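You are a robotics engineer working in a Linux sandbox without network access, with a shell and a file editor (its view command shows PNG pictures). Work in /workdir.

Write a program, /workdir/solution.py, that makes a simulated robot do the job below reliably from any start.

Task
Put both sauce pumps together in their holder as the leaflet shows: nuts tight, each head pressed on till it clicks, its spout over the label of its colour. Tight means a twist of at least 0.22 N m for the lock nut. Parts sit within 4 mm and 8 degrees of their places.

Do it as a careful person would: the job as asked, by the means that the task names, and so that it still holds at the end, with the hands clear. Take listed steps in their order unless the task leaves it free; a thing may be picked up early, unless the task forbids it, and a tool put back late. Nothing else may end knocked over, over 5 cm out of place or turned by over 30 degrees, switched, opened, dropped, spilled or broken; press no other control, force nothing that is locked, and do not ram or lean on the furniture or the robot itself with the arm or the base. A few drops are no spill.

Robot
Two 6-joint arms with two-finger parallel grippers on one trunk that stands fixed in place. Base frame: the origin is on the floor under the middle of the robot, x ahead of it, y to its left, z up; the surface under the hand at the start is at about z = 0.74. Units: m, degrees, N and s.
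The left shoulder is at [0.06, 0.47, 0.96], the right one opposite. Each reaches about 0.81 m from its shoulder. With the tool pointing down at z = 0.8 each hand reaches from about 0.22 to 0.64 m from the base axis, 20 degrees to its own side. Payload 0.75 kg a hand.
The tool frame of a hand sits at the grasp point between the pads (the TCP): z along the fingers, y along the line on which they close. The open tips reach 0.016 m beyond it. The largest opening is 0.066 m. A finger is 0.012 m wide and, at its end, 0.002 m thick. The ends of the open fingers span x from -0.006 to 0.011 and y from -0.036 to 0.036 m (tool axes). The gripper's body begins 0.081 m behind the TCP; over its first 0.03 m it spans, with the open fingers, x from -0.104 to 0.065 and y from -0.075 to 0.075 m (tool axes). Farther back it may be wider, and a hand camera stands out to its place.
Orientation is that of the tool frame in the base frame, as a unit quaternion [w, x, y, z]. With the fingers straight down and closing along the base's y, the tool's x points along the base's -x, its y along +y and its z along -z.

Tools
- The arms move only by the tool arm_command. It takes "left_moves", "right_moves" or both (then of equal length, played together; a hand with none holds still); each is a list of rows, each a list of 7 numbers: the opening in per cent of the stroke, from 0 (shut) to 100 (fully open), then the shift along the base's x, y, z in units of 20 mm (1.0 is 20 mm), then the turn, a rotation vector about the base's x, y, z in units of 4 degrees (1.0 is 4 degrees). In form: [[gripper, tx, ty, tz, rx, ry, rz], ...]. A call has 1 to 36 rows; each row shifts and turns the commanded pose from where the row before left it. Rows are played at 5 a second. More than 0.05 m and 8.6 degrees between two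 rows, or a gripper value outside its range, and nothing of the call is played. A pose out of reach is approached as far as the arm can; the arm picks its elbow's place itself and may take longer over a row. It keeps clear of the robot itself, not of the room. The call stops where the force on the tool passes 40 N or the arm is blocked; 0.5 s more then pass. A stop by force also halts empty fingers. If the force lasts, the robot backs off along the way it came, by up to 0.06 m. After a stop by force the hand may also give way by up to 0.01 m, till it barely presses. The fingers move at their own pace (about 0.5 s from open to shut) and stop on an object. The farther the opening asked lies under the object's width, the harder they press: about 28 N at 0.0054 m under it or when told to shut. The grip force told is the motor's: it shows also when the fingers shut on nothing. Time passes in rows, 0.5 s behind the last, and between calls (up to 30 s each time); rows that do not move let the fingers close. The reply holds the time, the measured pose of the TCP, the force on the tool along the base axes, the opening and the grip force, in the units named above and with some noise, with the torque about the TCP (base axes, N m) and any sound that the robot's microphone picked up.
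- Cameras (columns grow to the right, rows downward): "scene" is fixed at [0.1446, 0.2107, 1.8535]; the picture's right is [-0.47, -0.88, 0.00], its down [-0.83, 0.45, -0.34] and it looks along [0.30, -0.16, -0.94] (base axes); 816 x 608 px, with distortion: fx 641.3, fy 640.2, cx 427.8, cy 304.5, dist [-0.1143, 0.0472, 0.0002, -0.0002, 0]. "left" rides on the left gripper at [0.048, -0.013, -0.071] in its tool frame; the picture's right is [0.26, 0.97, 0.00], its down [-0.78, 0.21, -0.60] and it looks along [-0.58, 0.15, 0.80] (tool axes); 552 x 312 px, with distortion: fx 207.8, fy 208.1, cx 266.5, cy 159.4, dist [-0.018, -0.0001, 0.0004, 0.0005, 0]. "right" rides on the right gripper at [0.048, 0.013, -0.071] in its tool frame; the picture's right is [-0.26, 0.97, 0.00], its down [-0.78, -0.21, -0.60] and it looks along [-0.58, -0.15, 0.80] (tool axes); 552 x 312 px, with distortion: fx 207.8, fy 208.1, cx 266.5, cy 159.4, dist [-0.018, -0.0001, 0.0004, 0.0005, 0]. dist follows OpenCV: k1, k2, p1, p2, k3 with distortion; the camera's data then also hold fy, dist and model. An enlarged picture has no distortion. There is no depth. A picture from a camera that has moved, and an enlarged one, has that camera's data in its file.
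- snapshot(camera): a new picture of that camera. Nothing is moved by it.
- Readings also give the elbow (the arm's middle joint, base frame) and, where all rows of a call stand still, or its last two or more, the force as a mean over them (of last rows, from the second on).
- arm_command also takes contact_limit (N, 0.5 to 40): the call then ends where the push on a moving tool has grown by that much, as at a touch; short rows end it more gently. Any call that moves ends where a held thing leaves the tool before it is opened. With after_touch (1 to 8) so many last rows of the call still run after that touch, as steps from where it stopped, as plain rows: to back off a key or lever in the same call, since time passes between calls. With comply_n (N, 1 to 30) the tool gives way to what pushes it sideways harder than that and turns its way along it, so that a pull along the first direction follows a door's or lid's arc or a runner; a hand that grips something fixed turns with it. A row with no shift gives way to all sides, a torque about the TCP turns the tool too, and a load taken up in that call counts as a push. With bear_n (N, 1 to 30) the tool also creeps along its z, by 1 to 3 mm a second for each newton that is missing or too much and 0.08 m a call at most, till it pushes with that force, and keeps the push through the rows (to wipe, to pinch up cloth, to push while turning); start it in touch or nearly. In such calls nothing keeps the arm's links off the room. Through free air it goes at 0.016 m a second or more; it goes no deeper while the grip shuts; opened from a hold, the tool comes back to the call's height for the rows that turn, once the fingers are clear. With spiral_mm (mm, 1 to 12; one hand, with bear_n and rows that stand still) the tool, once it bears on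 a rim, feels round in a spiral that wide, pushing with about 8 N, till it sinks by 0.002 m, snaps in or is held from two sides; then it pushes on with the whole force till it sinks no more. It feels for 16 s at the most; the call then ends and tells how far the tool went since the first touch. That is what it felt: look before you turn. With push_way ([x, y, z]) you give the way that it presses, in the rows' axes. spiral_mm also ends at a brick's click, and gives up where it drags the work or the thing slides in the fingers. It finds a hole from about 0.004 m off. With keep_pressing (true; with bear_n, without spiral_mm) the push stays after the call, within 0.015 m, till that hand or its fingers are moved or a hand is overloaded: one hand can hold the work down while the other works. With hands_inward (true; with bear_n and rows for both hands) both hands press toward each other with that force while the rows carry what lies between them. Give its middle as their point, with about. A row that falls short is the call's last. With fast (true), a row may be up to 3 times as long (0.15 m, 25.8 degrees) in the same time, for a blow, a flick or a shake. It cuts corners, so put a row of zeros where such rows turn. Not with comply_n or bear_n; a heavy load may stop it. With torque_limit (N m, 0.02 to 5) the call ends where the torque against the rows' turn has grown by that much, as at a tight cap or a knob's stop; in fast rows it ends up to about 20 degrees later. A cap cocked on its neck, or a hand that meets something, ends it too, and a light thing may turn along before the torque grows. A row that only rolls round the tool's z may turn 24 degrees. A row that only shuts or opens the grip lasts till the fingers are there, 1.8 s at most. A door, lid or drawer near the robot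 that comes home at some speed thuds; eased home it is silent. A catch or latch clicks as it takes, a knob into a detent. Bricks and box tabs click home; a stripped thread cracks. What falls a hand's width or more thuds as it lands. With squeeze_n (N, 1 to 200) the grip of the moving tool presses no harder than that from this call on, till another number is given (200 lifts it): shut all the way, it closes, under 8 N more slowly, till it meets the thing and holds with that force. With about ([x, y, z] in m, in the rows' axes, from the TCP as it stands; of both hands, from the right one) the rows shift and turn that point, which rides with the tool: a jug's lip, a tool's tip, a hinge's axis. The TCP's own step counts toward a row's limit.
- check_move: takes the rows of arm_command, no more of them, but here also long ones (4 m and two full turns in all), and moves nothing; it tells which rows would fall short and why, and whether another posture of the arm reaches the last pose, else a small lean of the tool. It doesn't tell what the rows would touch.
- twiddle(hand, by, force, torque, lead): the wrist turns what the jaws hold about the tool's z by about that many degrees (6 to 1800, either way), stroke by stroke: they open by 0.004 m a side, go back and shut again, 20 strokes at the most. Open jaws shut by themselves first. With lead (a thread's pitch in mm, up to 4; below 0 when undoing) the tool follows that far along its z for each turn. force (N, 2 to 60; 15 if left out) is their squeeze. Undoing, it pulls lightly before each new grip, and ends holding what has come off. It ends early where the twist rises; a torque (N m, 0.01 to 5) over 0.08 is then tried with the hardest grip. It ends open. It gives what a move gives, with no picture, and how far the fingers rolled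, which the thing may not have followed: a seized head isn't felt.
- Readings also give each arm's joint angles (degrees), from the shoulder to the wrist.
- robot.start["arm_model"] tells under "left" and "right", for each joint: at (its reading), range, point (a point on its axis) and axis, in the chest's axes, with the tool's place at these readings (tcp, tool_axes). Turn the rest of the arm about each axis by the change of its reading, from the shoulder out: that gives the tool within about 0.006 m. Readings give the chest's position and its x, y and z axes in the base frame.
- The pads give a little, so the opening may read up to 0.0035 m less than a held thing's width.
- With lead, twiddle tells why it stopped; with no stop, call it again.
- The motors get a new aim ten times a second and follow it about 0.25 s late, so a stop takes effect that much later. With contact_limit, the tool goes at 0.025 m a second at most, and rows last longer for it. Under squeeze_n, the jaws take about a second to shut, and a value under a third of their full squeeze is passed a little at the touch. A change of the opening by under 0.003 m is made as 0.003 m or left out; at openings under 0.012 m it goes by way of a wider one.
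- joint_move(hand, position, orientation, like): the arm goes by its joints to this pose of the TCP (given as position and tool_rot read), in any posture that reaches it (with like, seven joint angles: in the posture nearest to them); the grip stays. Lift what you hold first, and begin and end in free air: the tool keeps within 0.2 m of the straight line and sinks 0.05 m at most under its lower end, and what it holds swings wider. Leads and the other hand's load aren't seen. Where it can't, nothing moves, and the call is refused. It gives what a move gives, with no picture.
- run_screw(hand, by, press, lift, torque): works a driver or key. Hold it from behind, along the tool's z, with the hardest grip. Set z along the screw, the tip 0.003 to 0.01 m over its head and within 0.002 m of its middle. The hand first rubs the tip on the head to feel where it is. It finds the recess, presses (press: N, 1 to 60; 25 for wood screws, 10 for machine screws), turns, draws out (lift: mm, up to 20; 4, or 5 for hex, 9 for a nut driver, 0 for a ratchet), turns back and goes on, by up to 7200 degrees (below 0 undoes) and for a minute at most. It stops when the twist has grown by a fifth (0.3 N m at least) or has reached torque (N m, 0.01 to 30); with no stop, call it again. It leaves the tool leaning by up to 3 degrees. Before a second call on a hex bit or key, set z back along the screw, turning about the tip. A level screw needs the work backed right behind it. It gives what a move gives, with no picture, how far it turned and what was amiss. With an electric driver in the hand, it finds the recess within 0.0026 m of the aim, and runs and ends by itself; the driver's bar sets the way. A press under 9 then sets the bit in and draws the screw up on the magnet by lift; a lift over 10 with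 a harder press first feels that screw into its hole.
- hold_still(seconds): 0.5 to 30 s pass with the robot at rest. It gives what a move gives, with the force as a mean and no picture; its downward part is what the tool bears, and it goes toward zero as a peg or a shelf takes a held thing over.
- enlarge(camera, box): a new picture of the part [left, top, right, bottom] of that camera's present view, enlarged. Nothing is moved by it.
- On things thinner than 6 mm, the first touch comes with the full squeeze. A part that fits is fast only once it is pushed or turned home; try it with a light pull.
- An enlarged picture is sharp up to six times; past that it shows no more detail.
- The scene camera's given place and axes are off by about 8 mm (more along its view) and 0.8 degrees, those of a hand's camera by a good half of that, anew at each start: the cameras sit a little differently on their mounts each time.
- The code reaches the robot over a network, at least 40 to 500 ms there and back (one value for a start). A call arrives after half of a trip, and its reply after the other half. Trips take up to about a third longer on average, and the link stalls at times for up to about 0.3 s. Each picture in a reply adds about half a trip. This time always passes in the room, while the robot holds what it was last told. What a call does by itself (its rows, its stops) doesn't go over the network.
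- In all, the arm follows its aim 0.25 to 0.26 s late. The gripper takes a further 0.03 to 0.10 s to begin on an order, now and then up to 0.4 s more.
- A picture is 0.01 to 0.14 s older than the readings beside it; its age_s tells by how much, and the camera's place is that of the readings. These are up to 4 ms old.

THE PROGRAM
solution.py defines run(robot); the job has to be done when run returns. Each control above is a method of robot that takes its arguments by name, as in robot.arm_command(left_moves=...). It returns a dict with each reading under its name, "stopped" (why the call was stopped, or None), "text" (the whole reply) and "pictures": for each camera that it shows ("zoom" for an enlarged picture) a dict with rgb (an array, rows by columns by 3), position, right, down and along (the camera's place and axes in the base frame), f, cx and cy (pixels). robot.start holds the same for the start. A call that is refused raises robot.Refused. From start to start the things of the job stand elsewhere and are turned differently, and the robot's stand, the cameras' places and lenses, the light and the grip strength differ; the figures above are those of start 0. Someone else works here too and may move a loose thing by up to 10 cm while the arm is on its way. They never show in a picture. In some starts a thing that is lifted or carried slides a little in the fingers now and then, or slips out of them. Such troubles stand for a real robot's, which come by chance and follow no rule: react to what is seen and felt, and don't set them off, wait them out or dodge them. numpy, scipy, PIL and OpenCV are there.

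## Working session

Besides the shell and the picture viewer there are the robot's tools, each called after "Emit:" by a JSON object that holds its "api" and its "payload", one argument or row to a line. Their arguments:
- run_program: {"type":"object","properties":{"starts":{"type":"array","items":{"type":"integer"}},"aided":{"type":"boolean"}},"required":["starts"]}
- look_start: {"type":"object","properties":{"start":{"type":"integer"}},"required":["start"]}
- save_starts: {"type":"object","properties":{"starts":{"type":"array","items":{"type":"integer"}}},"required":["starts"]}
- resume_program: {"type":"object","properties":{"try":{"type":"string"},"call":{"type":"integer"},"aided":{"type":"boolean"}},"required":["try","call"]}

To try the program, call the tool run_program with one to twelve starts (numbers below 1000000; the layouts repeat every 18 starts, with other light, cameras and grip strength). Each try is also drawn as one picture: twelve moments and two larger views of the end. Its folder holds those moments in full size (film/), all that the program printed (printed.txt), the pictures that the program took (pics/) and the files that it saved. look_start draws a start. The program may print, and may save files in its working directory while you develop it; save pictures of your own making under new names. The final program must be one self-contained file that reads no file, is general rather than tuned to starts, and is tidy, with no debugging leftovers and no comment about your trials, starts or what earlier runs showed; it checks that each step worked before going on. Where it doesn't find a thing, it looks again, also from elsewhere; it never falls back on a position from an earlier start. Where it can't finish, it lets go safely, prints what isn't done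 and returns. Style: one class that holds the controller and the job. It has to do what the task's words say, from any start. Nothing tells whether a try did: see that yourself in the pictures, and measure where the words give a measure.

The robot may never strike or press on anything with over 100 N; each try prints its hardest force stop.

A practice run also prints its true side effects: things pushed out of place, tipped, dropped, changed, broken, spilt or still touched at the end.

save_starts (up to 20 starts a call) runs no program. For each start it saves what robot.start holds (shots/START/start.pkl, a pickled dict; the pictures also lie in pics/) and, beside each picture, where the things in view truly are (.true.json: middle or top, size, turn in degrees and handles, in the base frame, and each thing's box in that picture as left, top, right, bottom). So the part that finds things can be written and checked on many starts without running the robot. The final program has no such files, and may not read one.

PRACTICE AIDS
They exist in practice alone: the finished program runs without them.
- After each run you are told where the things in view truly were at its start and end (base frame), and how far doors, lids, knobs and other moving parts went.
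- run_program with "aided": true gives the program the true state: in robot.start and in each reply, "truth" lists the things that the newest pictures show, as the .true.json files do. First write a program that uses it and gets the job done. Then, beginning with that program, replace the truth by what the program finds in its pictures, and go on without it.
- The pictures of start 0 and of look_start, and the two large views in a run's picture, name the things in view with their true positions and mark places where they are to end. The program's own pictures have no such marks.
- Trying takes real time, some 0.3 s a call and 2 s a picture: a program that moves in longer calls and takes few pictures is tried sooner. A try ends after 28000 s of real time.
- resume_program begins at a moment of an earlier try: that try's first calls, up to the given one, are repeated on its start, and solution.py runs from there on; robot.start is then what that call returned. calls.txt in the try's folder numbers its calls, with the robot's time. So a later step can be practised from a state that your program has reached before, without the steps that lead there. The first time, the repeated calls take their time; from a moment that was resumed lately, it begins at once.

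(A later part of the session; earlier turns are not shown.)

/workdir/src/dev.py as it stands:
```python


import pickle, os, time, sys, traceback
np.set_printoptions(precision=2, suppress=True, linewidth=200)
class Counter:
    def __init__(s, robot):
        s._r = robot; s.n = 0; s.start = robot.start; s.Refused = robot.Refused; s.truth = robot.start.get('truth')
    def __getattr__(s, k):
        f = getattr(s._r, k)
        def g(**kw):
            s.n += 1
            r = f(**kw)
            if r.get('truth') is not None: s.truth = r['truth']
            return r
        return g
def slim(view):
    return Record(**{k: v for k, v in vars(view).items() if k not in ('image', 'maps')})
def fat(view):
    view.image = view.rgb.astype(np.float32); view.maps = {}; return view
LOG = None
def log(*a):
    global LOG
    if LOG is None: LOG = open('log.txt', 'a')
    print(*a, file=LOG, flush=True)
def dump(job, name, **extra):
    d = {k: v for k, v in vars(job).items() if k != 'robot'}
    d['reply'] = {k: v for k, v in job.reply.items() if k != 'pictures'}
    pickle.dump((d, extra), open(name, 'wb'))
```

```bash
cd /workdir && cat mk.sh && wc -l src/* && cat src/a_geom.py src/b_shapes.py
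```

```text
#!/bin/bash
cd /workdir
if [ "$1" = final ]; then cat src/a_geom.py src/b_shapes.py src/c_vision.py src/d_ctl.py src/e_job.py src/f_run.py > solution.py
else cat src/a_geom.py src/b_shapes.py src/c_vision.py src/d_ctl.py src/e_job.py src/dev.py > core.py; cat core.py src/${1:-x}.py > solution.py; fi
python3 -c "import ast;ast.parse(open('solution.py').read())"
  139 src/a_geom.py
  167 src/b_shapes.py
  216 src/c_vision.py
  251 src/d_ctl.py
   28 src/dev.py
   15 src/e_job.py
   14 src/x.py
  830 total
"""Put two sauce pumps together in their holder.

The hand cameras fit edge models of the parts. One Kalman filter holds the parts' poses together
with what is wrong in the arms' readings and in the cameras' mounts. The left hand sets in jars
and covers, the right hand everything else. Lengths are in metres and angles in radians.
"""
from types import SimpleNamespace as Record

import cv2
import numpy as np
from scipy.linalg import block_diag
from scipy.spatial.transform import Rotation

DEG = np.pi / 180
UP = np.array([0., 0., 1.])
JOINTS = [0, 1, 3, 4, 5, 6]


# ---------------------------------------------------------------- geometry

def turn(vector):
    return Rotation.from_rotvec(vector).as_matrix()


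def pose(p=(0, 0, 0), R=None, yaw=0.):
    T = np.eye(4)
    T[:3, :3] = turn(UP * yaw) if R is None else R
    T[:3, 3] = p
    return T


def inv(T):
    return pose(-T[:3, :3].T @ T[:3, 3], T[:3, :3].T)


def apply(T, P):
    return np.asarray(P, float) @ T[:3, :3].T + T[:3, 3]


def norm(v):
    return np.linalg.norm(v, axis=-1)


def unit(v):
    return v / np.maximum(norm(v), 1e-12)[..., None]


def wrap(angle, period=2 * np.pi):
    return (angle + period / 2) % period - period / 2


def heading(angle):
    return np.stack([np.cos(angle), np.sin(angle), 0 * angle], -1)


def bearing(v):
    return np.arctan2(v[1], v[0])


def lean(T):
    """How far the frame's z is from upright."""
    return np.arccos(np.clip(T[2, 2], -1, 1))


def raised(T, height):
    return pose(UP * height) @ T


def small(step):
    """The motion made of the shift step[:3] and the turn step[3:]."""
    return pose(step[:3], turn(step[3:]))


def about(pivot, step):
    """The same, turning about pivot."""
    return pose(pivot) @ small(step) @ pose(-pivot)


def gap(T, F):
    """The shift and turn that take the frame F to T."""
    return np.r_[T[:3, 3] - F[:3, 3], Rotation.from_matrix(T[:3, :3] @ F[:3, :3].T).as_rotvec()]


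def between(A, B, s):
    return about(A[:3, 3], s * gap(B, A)) @ A


def lever(T, pivot):
    """Takes a small motion in the frame T to the same motion in base axes about pivot."""
    R = T[:3, :3]
    return np.block([[R, np.cross(R.T, pivot - T[:3, 3]).T], [np.zeros((3, 3)), R]])


def aimed(point, yaw, tilt, depth=0.):
    """The tool pose that points down, tilted toward yaw, with point that far beyond its TCP."""
    R = turn(UP * yaw) @ turn([0, np.pi - tilt, 0])
    return pose(np.asarray(point, float) - depth * R[:, 2], R)


# ---------------------------------------------------------------- the arms

def chain(arm, q):
    """The tool pose at the joint angles q, with a point on each joint's axis and the axes."""
    M, points, axes = np.eye(4), [], []
    for point, axis, R in zip(arm.points, arm.axes, turn(arm.axes * (q - arm.rest)[:, None])):
        points.append(apply(M, point))
        axes.append(M[:3, :3] @ axis)
        M = M @ pose(point - R @ point, R)
    return M @ arm.tool, np.array(points), np.array(axes)


def jacobian(points, axes, pivot):
    return np.c_[np.cross(axes, pivot - points), axes].T


def solve(arm, T, q):
    """Joint angles near q that give the tool pose T."""
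    for _ in range(20):
        F, points, axes = chain(arm, q)
        J, miss = jacobian(points, axes, F[:3, 3]), gap(T, F)
        if norm(miss) < 1e-6:
            break
        step = np.linalg.solve(J.T @ J + 1e-6 * np.eye(6), J.T @ miss)
        q = q + step / max(1, abs(step).max() / .3)
    return q


def loads(arm, q):
    """Roughly the torque of the arm's own weight on each joint."""
    T, points, axes = chain(arm, q)
    weights = ((points[1:3].mean(0), 8, 2), (points[[2, 4]].mean(0), 7, 4), (apply(T, [0, 0, -.11]), 9, 6))
    return sum(-w * jacobian(points, axes, at)[2] * (np.arange(6) < carriers) for at, w, carriers in weights)


def stretch(arm, T):
    """How far the wrist is from the shoulder at the tool pose T."""
    return norm(apply(T, [0, 0, -.2]) - arm.points[1])


# ---------------------------------------------------------------- models of the parts
# A model is a list of pieces. Wires give edges: a sharp edge has no radius, a round rod shows two
# outlines. Solids hide what is behind them. Spots have a known colour.

def wire(points, tangents, radius=0.):
    points = np.array(points, float)
    return [('wire', np.c_[points, unit(np.broadcast_to(tangents, points.shape)), np.full(len(points), radius)])]


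def line(a, b, radius=0., spacing=.006):
    a, b = np.array(a, float), np.array(b, float)
    n = max(2, int(norm(b - a) / spacing))
    return wire(a + np.outer((np.arange(n) + .5) / n, b - a), b - a, radius)


def frame(x, y0, y1, z, shift=0., spacing=.006):
    corners = [(shift - x, y0, z), (shift + x, y0, z), (shift + x, y1, z), (shift - x, y1, z)]
    return sum((line(corners[i - 1], corners[i], 0, spacing) for i in range(4)), [])


def square(half, z, shift=0., spacing=.006):
    return frame(half, -half, half, z, shift, spacing)


def ring(radius, z, n=32):
    a = np.arange(n) * 2 * np.pi / n
    return wire(radius * heading(a) + UP * z, heading(a + np.pi / 2))


def coil(radius, z0, z1, turns, thickness):
    s = np.linspace(0, 1, int(turns * 14))
    a = 2 * np.pi * turns * s
    rise = UP * (z1 - z0) / (2 * np.pi * turns * radius)
    return wire(radius * heading(a) + np.outer(z0 + s * (z1 - z0), UP), heading(a + np.pi / 2) + rise, thickness)


def block(x0, x1, y0, y1, z0, z1):
    return [('solid', np.c_[np.r_[np.eye(3), -np.eye(3)], [x1, y1, z1, -x0, -y0, -z0]])]


def rod(radius, z0, z1, spacing=.005):
    sides = np.c_[heading(np.arange(20) * np.pi / 10), np.full(20, .985 * radius)]
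    outline = line(UP * z0, UP * z1, radius, spacing) if spacing else []
    return outline + [('solid', np.r_[sides, [[0, 0, 1, z1], [0, 0, -1, -z0]]])]


def spots(colour, radius, z, n=8):
    return [(colour, radius * heading(np.arange(n) * 2 * np.pi / n) + UP * z)]


def model(pieces, period=0., sunk=0.):
    """period is the turn after which the part looks the same; a tray's stand hides it up to sunk."""
    wires = [data for kind, data in pieces if kind == 'wire']
    return Record(wires=np.concatenate(wires) if wires else np.zeros((0, 7)),
                  solids=[data for kind, data in pieces if kind == 'solid'],
                  balls=[data for kind, data in pieces if kind == 'ball'],
                  spots=[piece for piece in pieces if piece[0] not in ('wire', 'solid', 'ball')],
                  period=period, sunk=sunk)


def holder_model():
    pieces = frame(.122, -.0615, .0615, .095) + frame(.122, -.1155, -.0615, .012)
    pieces += frame(.122, -.1155, .0615, 0, spacing=.012) + block(-.122, .122, -.1155, .0615, 0, .012)
    pieces += block(-.122, .122, .047, .0615, 0, .095) + block(-.122, .122, -.0615, -.047, 0, .095)
    pieces += block(-.013, .013, -.06, .06, 0, .095)
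    for side in (-1, 1):
        pieces += square(.047, .095, .06 * side) + block(*sorted((.107 * side, .122 * side)), -.06, .06, 0, .095)
        for y in (-.0615, .0615):
            pieces += line((.122 * side, y, .012), (.122 * side, y, .095), 0, .008)
    return model(pieces + spots('pale', .06, .095), 2 * np.pi)


def jar_model():
    pieces = square(.0453, .11) + square(.0433, .11) + square(.045, 0) + block(-.045, .045, -.045, .045, 0, .11)
    for x in (-.0445, .0445):
        for y in (-.0445, .0445):
            pieces += line((x, y, 0), (x, y, .11), 0, .012)
    return model(pieces + spots('pale', .04, .11) + spots('pale', .04, .03), np.pi / 2)


def head_model(colour):
    pieces = ring(.02, .02) + ring(.0165, .023) + rod(.02, .015, .02, 0)
    pieces += line((.022, 0, .013), (.075, 0, .013), .0055, .004)
    return model(pieces + spots(colour, .012, .023) + [(colour, np.linspace((.025, 0, .013), (.075, 0, .013), 8))],
                 2 * np.pi)


def finger_lines(width, side):
    """Corners of a finger's tip and the ways its four edges run back from there, in the tool frame."""
    tip = np.array([[-2.45, 0, 18.3], [7.35, 0, 18.3], [7.35, 2.4, 18.3], [-2.45, 2.4, 18.3]]) / 1000
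    back = np.array([[-.358, .097, -1], [.193, .097, -1], [.193, .437, -1], [-.358, .437, -1]])
    return (tip + [0, width / 2, 0]) * [1, side, 1], back * [1, side, 1]


def fingers_model(width):
    pieces = []
    for side in (-1, 1):
        tip, back = finger_lines(width, side)
        pieces += line(tip[0], tip[1], 0, .0012)
        for i in (0, 2):
            pieces += line(tip[i] + .002 * back[i], tip[i] + .04 * back[i], 0, .002)
    return model(pieces)


MODELS = {
    'holder': holder_model(),
    'jar': jar_model(),
    'cover': model(square(.0485, .012) + block(-.0485, .0485, -.0485, .0485, .01, .012) + ring(.021, .031)
                   + ring(.0168, .031) + rod(.021, .012, .031) + spots('pale', .038, .012), np.pi / 2),
    'barrel': model(ring(.0205, .126) + ring(.0145, .126) + rod(.016, 0, .12, .008) + rod(.0205, .12, .126, 0)
                    + spots('pale', .0175, .126) + spots('black', .004, .126), sunk=.016),
    'ball': model([('ball', (.008, .008))] + spots('orange', .003, .01)),
    'spring': model(coil(.011, .001, .059, 9.5, .0008), 2 * np.pi),
    'plunger': model(ring(.0125, .018, 20) + ring(.005, .1, 10) + rod(.0125, 0, .018, 0) + rod(.005, .018, .1)
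                     + spots('pale', .009, .018) + [('pale', np.linspace(UP * .02, UP * .1, 8))]),
    'nut': model(ring(.026, .025) + ring(.026, 0) + ring(.007, .025, 16) + rod(.026, 0, .025)
                 + spots('black', .018, .025)),
    'collar': model(ring(.011, .014, 24) + ring(.011, 0, 24) + ring(.0055, .013, 12) + rod(.011, 0, .014)
                    + spots('green', .008, .014)),
    'red head': head_model('red'),
    'yellow head': head_model('yellow'),
}


def outline(shape, eye):
    """Points and tangents of the model's edges as seen from eye, all in its own frame."""
    P, D, r = shape.wires[:, :3], shape.wires[:, 3:6], shape.wires[:, 6:]
    for radius, z in shape.balls:
        view = unit(eye - UP * z)
        flat = unit(np.cross(view, [.3, .5, .1]))
        a = np.arange(16)[:, None] * np.pi / 16
        P, D = np.tile(UP * z, (16, 1)), flat * np.cos(a) + np.cross(view, flat) * np.sin(a)
        r = np.full((16, 1), radius)
    toward = eye - P - ((eye - P) * D).sum(1, keepdims=True) * D
    k = np.minimum(r / np.maximum(norm(toward), 1e-6)[:, None], 1)
    middle, aside = P + r * k * unit(toward), r * np.sqrt(1 - k * k) * np.cross(D, unit(toward))
    thick = r[:, 0] > 0
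    return np.r_[middle + aside, (middle - aside)[thick]], np.r_[D, D[thick]]


def hidden(shape, P, eye):
    """Which points lie behind the model's solids, all in its own frame."""
    covered = np.zeros(len(P), bool)
    for planes in shape.solids:
        a, b = (X @ planes[:, :3].T - planes[:, 3] + .0004 for X in (P, eye))
        s = a / np.where(a == b, 1, a - b)
        enter, leave = np.where((a > 0) & (b <= 0), s, 0).max(1), np.where((a <= 0) & (b > 0), s, 1).min(1)
        covered |= (enter < leave) & ~((a > 0) & (b > 0)).any(1)
    return covered


def unhidden(P, eye, bodies):
    keep = np.ones(len(P), bool)
    for shape, T in bodies:
        back = inv(T)
        keep[keep] = ~hidden(shape, apply(back, P[keep]), apply(back, eye))
    return keep


def edges(shape, T, eye, others=(), floor=-1.):
    """The edges of the model at T that show from eye, above the height floor in its own frame."""
    P, D = outline(shape, apply(inv(T), eye))
    P, D = apply(T, P[P[:, 2] >= floor]), D[P[:, 2] >= floor] @ T[:3, :3].T
    keep = unhidden(P, eye, [(shape, T), *others])
    return P[keep], D[keep]
```

```bash
cd /workdir && cat src/c_vision.py
```

```text
# ---------------------------------------------------------------- pictures
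# A view holds an undistorted picture, its lens, its camera's pose T and the pixels behind fingers.

def camera_pose(picture):
    axes = np.array([picture[key] for key in ('right', 'down', 'along')]).T
    return pose(picture['position'], Rotation.from_matrix(axes).as_matrix())


def new_view(picture):
    rgb = np.ascontiguousarray(picture['rgb'], np.uint8)
    return Record(rgb=rgb, image=rgb.astype(np.float32), size=np.array(rgb.shape[1::-1]), f=picture['f'],
                  centre=np.array([picture['cx'], picture['cy']]) - .5, T=camera_pose(picture),
                  blind=np.zeros(rgb.shape[:2], np.uint8), maps={})


def project(view, P):
    c = (P - view.T[:3, 3]) @ view.T[:3, :3]
    return view.centre + view.f * c[..., :2] / np.maximum(c[..., 2:], 1e-4)


def pixels(view, uv):
    i = np.clip(np.round(uv), 0, view.size - 1).astype(int)
    return i[..., 1], i[..., 0]


def shows(view, uv, border=3):
    return ((uv >= border) & (uv < view.size - 1 - border)).all(-1) & (view.blind[pixels(view, uv)] == 0)


def across(view, P, D):
    """Directions in the picture at right angles to the edges."""
    d = unit(project(view, P + 1e-4 * D) - project(view, P))
    return np.stack([d[..., 1], -d[..., 0]], -1)


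def blank_out(view, corners, margin):
    """Mark the outline of a convex body as blind."""
    depth = apply(inv(view.T), corners)[:, 2]
    if depth.min() > .003:
        hull = cv2.convexHull(np.clip(project(view, corners), -2e4, 2e4).astype(np.int32))
        cv2.fillConvexPoly(view.blind, hull, 1)
        cv2.polylines(view.blind, [hull], True, 1, 3 + int(2 * margin * view.f / depth.max()))


def colour_map(view, name):
    """How well each pixel has the named colour, from 0 to 1."""
    if name not in view.maps:
        hue, rich, bright = cv2.split(cv2.cvtColor(view.image / 255, cv2.COLOR_RGB2HSV))
        dark = bright < .42 * np.percentile(bright[view.blind == 0], 70)
        bands = {'red': (-20, 11, .55), 'orange': (9, 32, .62), 'yellow': (33, 62, .6), 'green': (85, 170, .35),
                 'blue': (-170, -125, .3)}
        masks = {key: ((hue - low) % 360 < high - low) & (rich > least) & (bright > .12)
                 for key, (low, high, least) in bands.items()}
        masks['pale'] = ~np.any(list(masks.values()), 0) & ~dark
        masks['black'] = dark
        view.maps.update({key: cv2.GaussianBlur(mask.astype(np.float32), (0, 0), 1) for key, mask in masks.items()})
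    return view.maps[name]


def edge_maps(view, blur):
    """For each of 12 directions, how near each pixel is to an edge across that direction."""
    if blur not in view.maps:
        smooth = cv2.GaussianBlur(view.image, (0, 0), 1.)
        gx, gy = cv2.Sobel(smooth, -1, 1, 0) / 8, cv2.Sobel(smooth, -1, 0, 1) / 8
        xx, xy, yy = (gx * gx).sum(2), (gx * gy).sum(2), (gy * gy).sum(2)
        angle, size = .5 * np.arctan2(2 * xy, xx - yy), np.sqrt(xx + yy)
        x, y = np.meshgrid(*[np.arange(n, dtype=np.float32) for n in view.size])
        c, s = np.cos(angle), np.sin(angle)
        crest = (size >= cv2.remap(size, x + c, y + s, 1)) & (size >= cv2.remap(size, x - c, y - s, 1))
        crest &= view.blind == 0
        floor = 2.5 * np.percentile(size, 35) + .5
        maps = np.zeros((12, *size.shape), np.uint8)
        for k in range(12):
            along = crest & (np.abs(np.cos(angle - k * np.pi / 12)) > .965)
            for level in (1, 2.5):
                far = cv2.distanceTransform((~(along & (size > level * floor))).astype(np.uint8), cv2.DIST_L2, 3)
                maps[k] += (127 * np.exp(-.5 * np.minimum(far / blur, 9) ** 2)).astype(np.uint8)
        view.maps[blur] = maps
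    return view.maps[blur]


def agreement(view, uv, n, blur):
    """How well edges lie under the pixels uv, across the directions n, and which of these pixels show."""
    k = np.round(np.arctan2(n[..., 1], n[..., 0]) * 12 / np.pi).astype(int) % 12
    seen = shows(view, uv)
    return edge_maps(view, blur)[(k, *pixels(view, uv))] / 254 * seen, seen


def crossings(view, uv, n, reach):
    """Offsets and weights of the edges met along the directions n through the pixels uv."""
    s = np.arange(-reach - 3, reach + 3.1, .5)
    t = np.stack([-n[:, 1], n[:, 0]], 1)
    profile = 0
    for side in (-1.5, -.5, .5, 1.5):
        at = ((uv + side * t)[:, None] + s[:, None] * n[:, None]).astype(np.float32)
        profile = profile + cv2.remap(view.image, at, None, cv2.INTER_LINEAR, borderMode=cv2.BORDER_REPLICATE) / 4
    x = np.arange(-5, 6)
    kernel = x * np.exp(-.5 * (x / 1.6) ** 2)
    slope = norm(cv2.filter2D(profile, -1, (2 * kernel / (kernel @ x))[None]))
    a, b, c = slope[:, 4:-6], slope[:, 5:-5], slope[:, 6:-4]
    offset = s[5:-5] + .25 * np.clip((a - c) / np.minimum(a - 2 * b + c, -1e-6), -1, 1)
    floor = min(2.5 * np.percentile(slope, 25) + .5, 5.)
    weight = np.where((b >= a) & (b > c) & (b > floor), np.sqrt(b / (b + 8 * floor)), 0)
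    return offset, weight * shows(view, uv[:, None] + s[5:-5, None] * n[:, None], 1)


def flow(view, P, pivot):
    """How the pixels of the points P move with a shift and a turn about pivot."""
    c = apply(inv(view.T), P)
    g = np.concatenate([np.tile(np.eye(2), (len(P), 1, 1)), -c[:, :2, None] / c[:, 2:, None]], 2)
    g = view.f / c[:, 2:, None] * g @ view.T[:3, :3].T
    return np.concatenate([g, np.cross((P - pivot)[:, None], g)], 2)


def settle(view, trace, pivot, spread, step, widths):
    """Draw the edges given by trace(motion) onto those of the picture, beginning at step.

    spread is the covariance of the shift and turn about pivot before this picture."""
    prior = np.linalg.inv(spread)
    for width in widths:
        P, D = trace(about(pivot, step))
        keep = shows(view, project(view, P))
        if keep.sum() < 8:
            return None
        P, D = P[keep], D[keep]
        n = across(view, P, D)
        J = np.einsum('ni,nij->nj', n, flow(view, P, pivot + step[:3]))
        offset, weight = crossings(view, project(view, P), n, np.ceil(2.5 * width + 1))
        change, trust = np.zeros(6), min(1., 40 / len(J)) / width ** 2
        for _ in range(6):
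            miss = offset - (J @ change)[:, None]
            w = weight * np.exp(-.5 * (miss / width) ** 2)
            w /= w.sum(1, keepdims=True) + .12
            H = trust * J.T * w.sum(1) @ J + prior
            change = change + np.linalg.solve(H, trust * J.T @ (w * miss).sum(1) - prior @ (step + change))
        step = step + change
    near = (weight * np.exp(-.5 * (miss / (1.2 * width)) ** 2)).max(1)
    return Record(step=step, spread=np.linalg.inv(H), count=len(J), support=np.minimum(near / .45, 1).mean(),
                  surprise=np.sqrt(step @ prior @ step))


def fit(view, trace, pivot, spread):
    """Try many placings within spread, settle the likeliest few and give the best of them."""
    P, D = trace(np.eye(4))
    keep = shows(view, project(view, P))
    if keep.sum() < 8:
        return None
    thin = slice(None, None, 1 + keep.sum() // 150)
    P, D = P[keep][thin], D[keep][thin]
    uv, n, J = project(view, P), across(view, P, D), flow(view, P, pivot)
    root, chance = np.linalg.cholesky(spread), np.random.default_rng(0)
    blur = 2. if np.sqrt(((J @ root) ** 2).sum(2).mean()) < 8 else 4.
    draws = np.r_[np.zeros((1, 6)), 1.3 * chance.standard_normal((2500, 6))]
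    for scatter in (.35, .12, 0):
        value, seen = agreement(view, uv + np.einsum('nij,kj->kni', J @ root, draws), n, blur)
        merit = (value + .25 * ~seen).mean(1) - .004 * (draws ** 2).sum(1)
        draws = draws[np.argsort(-merit)[:40]]
        if scatter:
            draws = np.r_[draws, np.repeat(draws, 20, 0) + scatter * chance.standard_normal((800, 6))]
    starts = []
    for step in draws @ root.T:
        if len(starts) < 3 and all(norm(J @ (step - other)).mean() > blur for other in starts):
            starts.append(step)
    results = [settle(view, trace, pivot, spread, step, (blur, 1.5, 1., .7)) for step in starts]
    return max(filter(None, results), key=lambda r: r.support - .004 * r.surprise ** 2, default=None)


def scan(views, shape, area, z, others=(), spacing=.002, blur=1.5):
    """Places and turns in area (x0, x1, y0, y1) where the upright model suits the views, best first."""
    size = norm(shape.wires[:, :2]).max(initial=.008)
    yaws = np.arange(0, shape.period, max(1.6 * spacing / size, 4 * DEG)) if shape.period else [0.]
    tile = np.arange(-.024 + spacing / 2, .024, spacing)
    tile = np.stack(np.meshgrid(tile, tile, [0.]), -1).reshape(-1, 3)
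    found = []
    for x in np.arange(area[0] + .024, area[1] + .024, .048):
        for y in np.arange(area[2] + .024, area[3] + .024, .048):
            for yaw in yaws:
                T = pose((x, y, z), yaw=yaw)
                tint = tinted(views, shape, T, tile)
                shifts = tile[tint > .45]
                if len(shifts):
                    merit = matched(views, shape, T, shifts, others, blur) * tint[tint > .45] ** .5
                    found.append((merit.max(), pose(shifts[merit.argmax()]) @ T))
    best = []
    for merit, T in sorted(found, key=lambda item: -item[0]):
        if len(best) < 8 and all(norm(T[:3, 3] - other[:3, 3]) > .016 for _, other in best):
            best.append((merit, T))
    return best


def tinted(views, shape, T, shifts):
    """For each shift of the model, the share of its spots that have their colour in the views."""
    if not shape.spots:
        return np.ones(len(shifts))
    good, count = 0, 0
    for view in views:
        for colour, points in shape.spots:
            uv = project(view, apply(T, points) + shifts[:, None])
            seen = shows(view, uv)
            good, count = good + (colour_map(view, colour)[pixels(view, uv)] * seen).sum(1), count + seen.sum(1)
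    return good / (count + 1)


def matched(views, shape, T, shifts, others, blur):
    """For each shift of the model, the share of its edges that the views bear out."""
    good, count = np.zeros(len(shifts)), 0
    for view in views:
        P, D = edges(shape, T, view.T[:3, 3], others, shape.sunk - 1e-6)
        thin = slice(None, None, 1 + len(P) // 90)
        P, D = P[thin], D[thin]
        if len(P) and shows(view, project(view, P)).any():
            value, seen = agreement(view, project(view, P + shifts[:, None]), across(view, P, D), blur)
            good, count = good + value.sum(1) / len(P), count + seen.mean(1)
    return good / (count + .3)
```

```bash
cd /workdir && cat src/d_ctl.py src/e_job.py src/dev.py src/x.py
```

```text
# ---------------------------------------------------------------- the controller and the job

TABLE, TRAY = .74, .745
STRAY = np.square([.001] * 3 + [.2 * DEG] * 3)
SAGGING = [1, 2, 4]
BAND = np.array([.22, .75, .65, .22, .3, .3]) * DEG
FINEST_STEP = np.array([.015, .03, .05, .08, .06, .15]) * DEG
SURVEY = ((.28, .36, 1.03, 0, 5), (.42, .38, 1.03, -5, 10), (.44, .30, 1.01, 20, 28), (.40, .16, 1.03, 25, 12),
          (.36, .10, 1.02, 55, 18), (.27, .16, 1.02, 60, 5), (.36, .20, 1.02, -45, 8))


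class PumpFitter:
    """Sees, moves and does the job."""

    def __init__(self, robot):
        self.robot = robot
        self.doubt = np.zeros((0, 0))
        self.things = []
        self.left, self.right = self.new_arm('left', 1), self.new_arm('right', -1)
        self.read(robot.start)

    # ------------------------------------------------------------ what is known, and how well

    def new_slot(self, sigmas):
        first = len(self.doubt)
        self.doubt = block_diag(self.doubt, np.diag(np.square(sigmas)))
        return np.arange(first, len(self.doubt))

    def new_arm(self, name, side):
        start = self.robot.start
        given, picture = start['arm_model'][name], start['pictures'][name]
        chest = pose(start['chest position'], Rotation.from_matrix(np.array(start['chest axes']).T).as_matrix())
        tool = chest @ pose(given['tcp'], Rotation.from_matrix(np.array(given['tool_axes']).T).as_matrix())
        rest, mount = np.array(given['at'])[JOINTS] * DEG, inv(tool) @ camera_pose(picture)
        return Record(name=name, side=side, tool=tool, rest=rest, q=rest, lens=picture, given_mount=mount,
                      points=apply(chest, np.array(given['point'])[JOINTS]),
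                      axes=unit(np.array(given['axis'])[JOINTS] @ chest[:3, :3].T),
                      offsets=np.zeros(6), offset_slot=self.new_slot([2.2 * DEG] * 6),
                      sag=np.zeros(6), sag_slot=self.new_slot([.2 * DEG] * 3),
                      mount=mount, mount_slot=self.new_slot([.003, .003, .008] + [.5 * DEG] * 3),
                      stray=np.eye(4), stray_slot=self.new_slot(np.sqrt(STRAY)),
                      band=BAND.copy(), lag=np.zeros(6),
                      friction=np.array([np.diag([(1 * DEG) ** 2, (.3 * b) ** 2]) for b in BAND]),
                      width=.066, opening=.066, load=None)

    def new_thing(self, kind, T):
        thing = Record(kind=kind, shape=MODELS[kind], T=T, slot=self.new_slot([0] * 6), arm=None, seated=False)
        self.things.append(thing)
        return thing

    def reset(self, slot, variances, keep=0.):
        self.doubt[slot] *= keep
        self.doubt[:, slot] *= keep
        self.doubt[slot, slot] += variances

    def suppose(self, thing, T, across, up, tilt, spin):
        """Take the thing to be at T, give or take so much, whatever was known of it."""
        thing.T = T if thing.arm is None else inv(self.tool(thing.arm)) @ T
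        self.reset(thing.slot, np.square([across, across, up, tilt, tilt, spin]))

    def loosen(self, thing, across, up=0., tilt=0., spin=0.):
        self.reset(thing.slot, np.square([across, across, up, tilt, tilt, spin]), 1.)

    def forget_stray(self, arm, keep=0.):
        """The part of an arm's error that no constant explains fades as its posture changes."""
        arm.stray = small(keep * gap(arm.stray, np.eye(4)))
        self.reset(arm.stray_slot, (1 - keep ** 2) * STRAY, keep)

    def correct(self, change):
        for arm in (self.left, self.right):
            arm.offsets = arm.offsets + change[arm.offset_slot]
            arm.sag[SAGGING] += change[arm.sag_slot]
            arm.mount = arm.mount @ small(change[arm.mount_slot])
            arm.stray = arm.stray @ small(change[arm.stray_slot])
        for thing in self.things:
            thing.T = thing.T @ small(change[thing.slot])

    def bias(self, arm, q):
        return arm.offsets + arm.sag * loads(arm, q)

    def tool(self, arm, q=None):
        """Where the tool truly is."""
        q = arm.q if q is None else q
        return chain(arm, q + self.bias(arm, q))[0] @ arm.stray

    def where(self, thing):
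        return thing.T if thing.arm is None else self.tool(thing.arm) @ thing.T

    def tool_sway(self, arm, q, pivot):
        """How the tool's pose, taken about pivot, depends on all the unknowns."""
        T, points, axes = chain(arm, q + self.bias(arm, q))
        J = np.zeros((6, len(self.doubt)))
        J[:, arm.offset_slot] = jacobian(points, axes, pivot)
        J[:, arm.sag_slot] = (J[:, arm.offset_slot] * loads(arm, q))[:, SAGGING]
        J[:, arm.stray_slot] = lever(T, pivot)
        return J

    def seen_sway(self, arm, q, thing, pivot):
        """The same for a thing's pose as the arm's camera sees it."""
        J = -self.tool_sway(arm, q, pivot)
        J[:, arm.mount_slot] = -lever(self.tool(arm, q) @ arm.mount, pivot)
        J[:, thing.slot] = lever(self.where(thing), pivot)
        return J if thing.arm is None else J + self.tool_sway(thing.arm, thing.arm.q, pivot)

    # ------------------------------------------------------------ seeing

    def other(self, arm):
        return self.left if arm is self.right else self.right

    def photograph(self, arm, points=None, finest=.00018):
        """A picture by the arm's camera, enlarged round the points if there are any."""
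        lens = arm.lens
        size = np.array(lens['rgb'].shape[1::-1], float)
        low, high = np.zeros(2), size
        if points is not None:
            c = apply(inv(self.tool(arm) @ arm.mount), points)
            slope = np.clip(c[:, :2] / np.maximum(c[:, 2:], .01), -1.4, 1.4)
            uv = lens['f'] * slope * (1 + lens['dist'][0] * norm(slope)[:, None] ** 2) + [lens['cx'], lens['cy']]
            share = max((np.ptp(uv, axis=0) / size).max(), finest * lens['f'] / np.median(c[:, 2]), 1 / 6)
            half = size * min(share, 1) / 2
            middle = np.clip((uv.min(0) + uv.max(0)) / 2, half, size - half)
            low, high = middle - half, middle + half
        reply = self.robot.enlarge(camera=arm.name, box=[int(round(v)) for v in (*low, *high)])
        view = new_view(reply['pictures']['zoom'])
        self.moved(arm, solve(arm, view.T @ inv(arm.given_mount), arm.q))
        view.arm, view.q = arm, arm.q
        self.place_view(view)
        for hand in (self.left, self.right):
            for side in (-1, 1):
                tip, back = finger_lines(hand.width, side)
                corners = apply(self.tool(hand), np.r_[tip, tip + .075 * back])
                blank_out(view, corners, .0006 if hand is arm else .0025)
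        return view

    def place_view(self, view):
        view.T = self.tool(view.arm, view.q) @ view.arm.mount
        return view

    def bodies(self, but=()):
        return [(thing.shape, self.where(thing)) for thing in self.things if all(thing is not t for t in but)]

    def sight(self, view, thing, least=.6, learn=True):
        """Fit the thing in the view and, if the fit is good, learn from it. Gives the fit's support."""
        T, eye = self.where(thing), self.place_view(view).T[:3, 3]
        floor = thing.shape.sunk - 1e-6 if thing.arm is None else -1.
        P, _ = edges(thing.shape, T, eye, floor=floor)
        if not len(P):
            return 0.
        pivot = P.mean(0)
        others = [(shape, F) for shape, F in self.bodies([thing]) if not unhidden(P, eye, [(shape, F)]).all()]
        J, way = self.seen_sway(view.arm, view.q, thing, pivot), pivot - eye
        blur = block_diag(np.outer(way, way) * .006 ** 2 + np.eye(3) * .00012 ** 2,
                          np.eye(3) * (.00015 / norm(P - pivot).max() + .001) ** 2)
        spread = J @ self.doubt @ J.T + blur
        result = fit(view, lambda M: edges(thing.shape, M @ T, eye, others, floor), pivot, spread)
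        if result is None or result.count < 12 or result.surprise > 5:
            return 0.
        if learn and result.support >= least:
            gain = np.linalg.solve(spread, J @ self.doubt).T
            self.correct(gain @ result.step)
            self.doubt -= gain @ (spread - result.spread) @ gain.T
        return result.support

    def find_mount(self, arm):
        """Learn where the camera sits from the outline of its own fingers."""
        fingers = self.new_thing('holder', np.eye(4))
        fingers.arm, fingers.shape = arm, fingers_model(arm.width)
        corners = apply(self.tool(arm), fingers.shape.wires[:, :3])
        for points in (None, corners):
            view = self.photograph(arm, points)
            view.blind[:] = 0
            level = np.percentile(view.image.max(2), 75)
            view.image = np.minimum(view.image, .5 * level) * 200 / level
            self.sight(view, fingers)
        self.things.remove(fingers)

    # ------------------------------------------------------------ moving

    def moved(self, arm, q):
        self.forget_stray(arm, np.exp(-norm((q - arm.q)[:5]) / (50 * DEG)))
        arm.lag, arm.q = arm.lag - (q - arm.q), q

    def read(self, reply):
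        """Take in a reply. Position, orientation and joint angles are each rounded, so use all three."""
        weights = np.r_[[1 / .00005] * 3, [1 / (.035 * DEG)] * 9]
        for arm in (self.left, self.right):
            w, *xyz = reply[arm.name + '_tool_rot']
            T = pose(reply[arm.name + '_position'], Rotation.from_quat([*xyz, w]).as_matrix())
            q = np.array(reply[arm.name + '_joint angles'])[JOINTS] * DEG
            F, points, axes = chain(arm, q)
            J = np.r_[jacobian(points, axes, F[:3, 3]), np.eye(6)] * weights[:, None]
            self.moved(arm, q + np.linalg.lstsq(J, np.r_[gap(T, F), np.zeros(6)] * weights, rcond=None)[0])
            arm.width = reply[arm.name + '_grip_width']
        self.reply = reply

    def joints_for(self, arm, G, q):
        """The readings at which the tool is truly at G."""
        true = solve(arm, G @ inv(arm.stray), q + self.bias(arm, q))
        return true - self.bias(arm, true - self.bias(arm, q))

    def play(self, arm, aims, rest=1, **options):
        """Lead the arm's command through the joint angles aims."""
        rows, last = [], chain(arm, arm.q + arm.lag)[0]
        grip = float(np.clip(arm.opening / .066 * 100, 0, 100))
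        for q in aims:
            T = chain(arm, q)[0]
            step, last = gap(T, last), T
            n = int(max(norm(step[:3]) / .048, norm(step[3:]) / (8.3 * DEG))) + 1
            rows += [[grip, *(step[:3] / .02 / n).tolist(), *(step[3:] / (4 * DEG) / n).tolist()]] * n
        rows += [[grip, 0, 0, 0, 0, 0, 0]] * rest
        if len(aims):
            arm.lag = aims[-1] - arm.q
        for first in range(0, len(rows), 36):
            self.read(self.robot.arm_command(**{arm.name + '_moves': rows[first:first + 36]}, **options))
            if self.reply['stopped']:
                break

    def glide(self, arm, *goals, pace=.04, free=True, **options):
        """Go straight from one true tool pose to the next.

        A joint moves only when its command leads it by its friction band, so the command is given
        that lead on the way and loses it at the end. free tells that nothing will be touched."""
        T, q, lag, aims = self.tool(arm), arm.q, arm.lag, []
        for goal in goals:
            miss, begin = gap(goal, T), q
            n = max(4, int(1.5 * max(norm(miss[:3]), norm(miss[3:]) * .3) / pace) + 1)
            path = [q]
            for s in np.arange(1, n + 1) / n:
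                path.append(self.joints_for(arm, between(T, goal, s * s * (3 - 2 * s)), path[-1]))
            path = np.array(path)
            path = np.where(abs(path - q).max(0) > FINEST_STEP, path, q)
            ways = np.sign(np.diff(path, axis=0))
            aims += [q + lag + (ways[0] * arm.band - lag) * s for s in (.6, 1)]
            aims += list(path[1:] + ways * arm.band)
            T, q, way, lag = goal, path[-1], ways[-1], ways[-1] * arm.band
        start = arm.q
        self.play(arm, aims + [q + lag, q + lag, q + lag / 2, q], rest=0, **options)
        if free and not self.reply['stopped']:
            self.learn_friction(arm, way, q - begin, arm.q - start)

    def learn_friction(self, arm, way, wanted, gone):
        """A joint that has just slid was led by exactly its band: correct both lead and band by that."""
        arm.friction += np.diag(np.square([.004, .012]) * norm(gone) ** 2 + (.015 * DEG) ** 2)
        for i in np.flatnonzero(way):
            stuck = way[i] * gone[i] < .03 * DEG and abs(wanted[i]) < DEG
            h, C = np.array([way[i], -1]), arm.friction[i]
            gain = C @ h / (h @ C @ h + (.04 * DEG) ** 2 + min(.02 * abs(wanted[i]), .12 * DEG) ** 2)
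            change = gain * -(way[i] * arm.lag[i] + .04 * DEG * stuck)
            arm.lag[i] += change[0]
            arm.band[i] = np.clip(arm.band[i] + change[1], .05 * DEG, 2 * DEG)
            C -= np.outer(gain, h @ C)

    def survey_views(self):
        views = []
        for arm in (self.left, self.right):
            self.glide(arm, self.parking(arm))
        for arm in (self.left, self.right):
            self.find_mount(arm)
            for x, y, z, yaw, tilt in SURVEY:
                self.glide(arm, aimed((x, y * arm.side, z), -yaw * DEG * arm.side, tilt * DEG))
                views.append(self.photograph(arm))
            self.glide(arm, self.parking(arm))
        return views

    def parking(self, arm):
        return aimed((.33, .40 * arm.side, 1.04), 0, 10 * DEG)


import pickle, os, time, sys, traceback
np.set_printoptions(precision=2, suppress=True, linewidth=200)
class Counter:
    def __init__(s, robot):
        s._r = robot; s.n = 0; s.start = robot.start; s.Refused = robot.Refused; s.truth = robot.start.get('truth')
    def __getattr__(s, k):
        f = getattr(s._r, k)
        def g(**kw):
            s.n += 1
            r = f(**kw)
            if r.get('truth') is not None: s.truth = r['truth']
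            return r
        return g
def slim(view):
    return Record(**{k: v for k, v in vars(view).items() if k not in ('image', 'maps')})
def fat(view):
    view.image = view.rgb.astype(np.float32); view.maps = {}; return view
LOG = None
def log(*a):
    global LOG
    if LOG is None: LOG = open('log.txt', 'a')
    print(*a, file=LOG, flush=True)
def dump(job, name, **extra):
    d = {k: v for k, v in vars(job).items() if k != 'robot'}
    d['reply'] = {k: v for k, v in job.reply.items() if k != 'pictures'}
    pickle.dump((d, extra), open(name, 'wb'))
def run(robot):
    job = PumpFitter(Counter(robot)); arm = job.right
    P = np.array((.48, -.47, .98)); G = aimed(P, 0, 30 * DEG)
    S = np.array([1e3, 1e3, 1e3, 57.3, 57.3, 57.3]); z = G[:3, 2]
    for tn, tick in (('roll', np.r_[0, 0, 0, z * .8]), ('z', np.r_[0, 0, 2.5, 0, 0, 0]), ('z6', np.r_[0, 0, 6, 0, 0, 0])):
        job.glide(arm, G)
        for name, step, n in (('y', np.r_[0, .3, 0, 0, 0, 0], 12), ('rz', np.r_[0, 0, 0, 0, 0, -.12], 12)):
            def row(s): return [100, *(s[:3] / 20).tolist(), *(s[3:] / 4).tolist()]
            job.read(robot.arm_command(right_moves=[row(step * 4)] * 4))
            T0 = chain(arm, arm.q)[0]; q0 = arm.q; E = []
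            for k in range(n):
                job.read(robot.arm_command(right_moves=[row(step + tick), row(-tick), row(-tick), row(tick)]))
                E.append(gap(chain(arm, arm.q)[0], T0) * S - step * (k + 1))
            E = np.array(E); log(tn, name, 'std', E.std(0)); log('  y ', E[:, 1]); log('  x ', E[:, 0]); log('  rz', E[:, 5])
```

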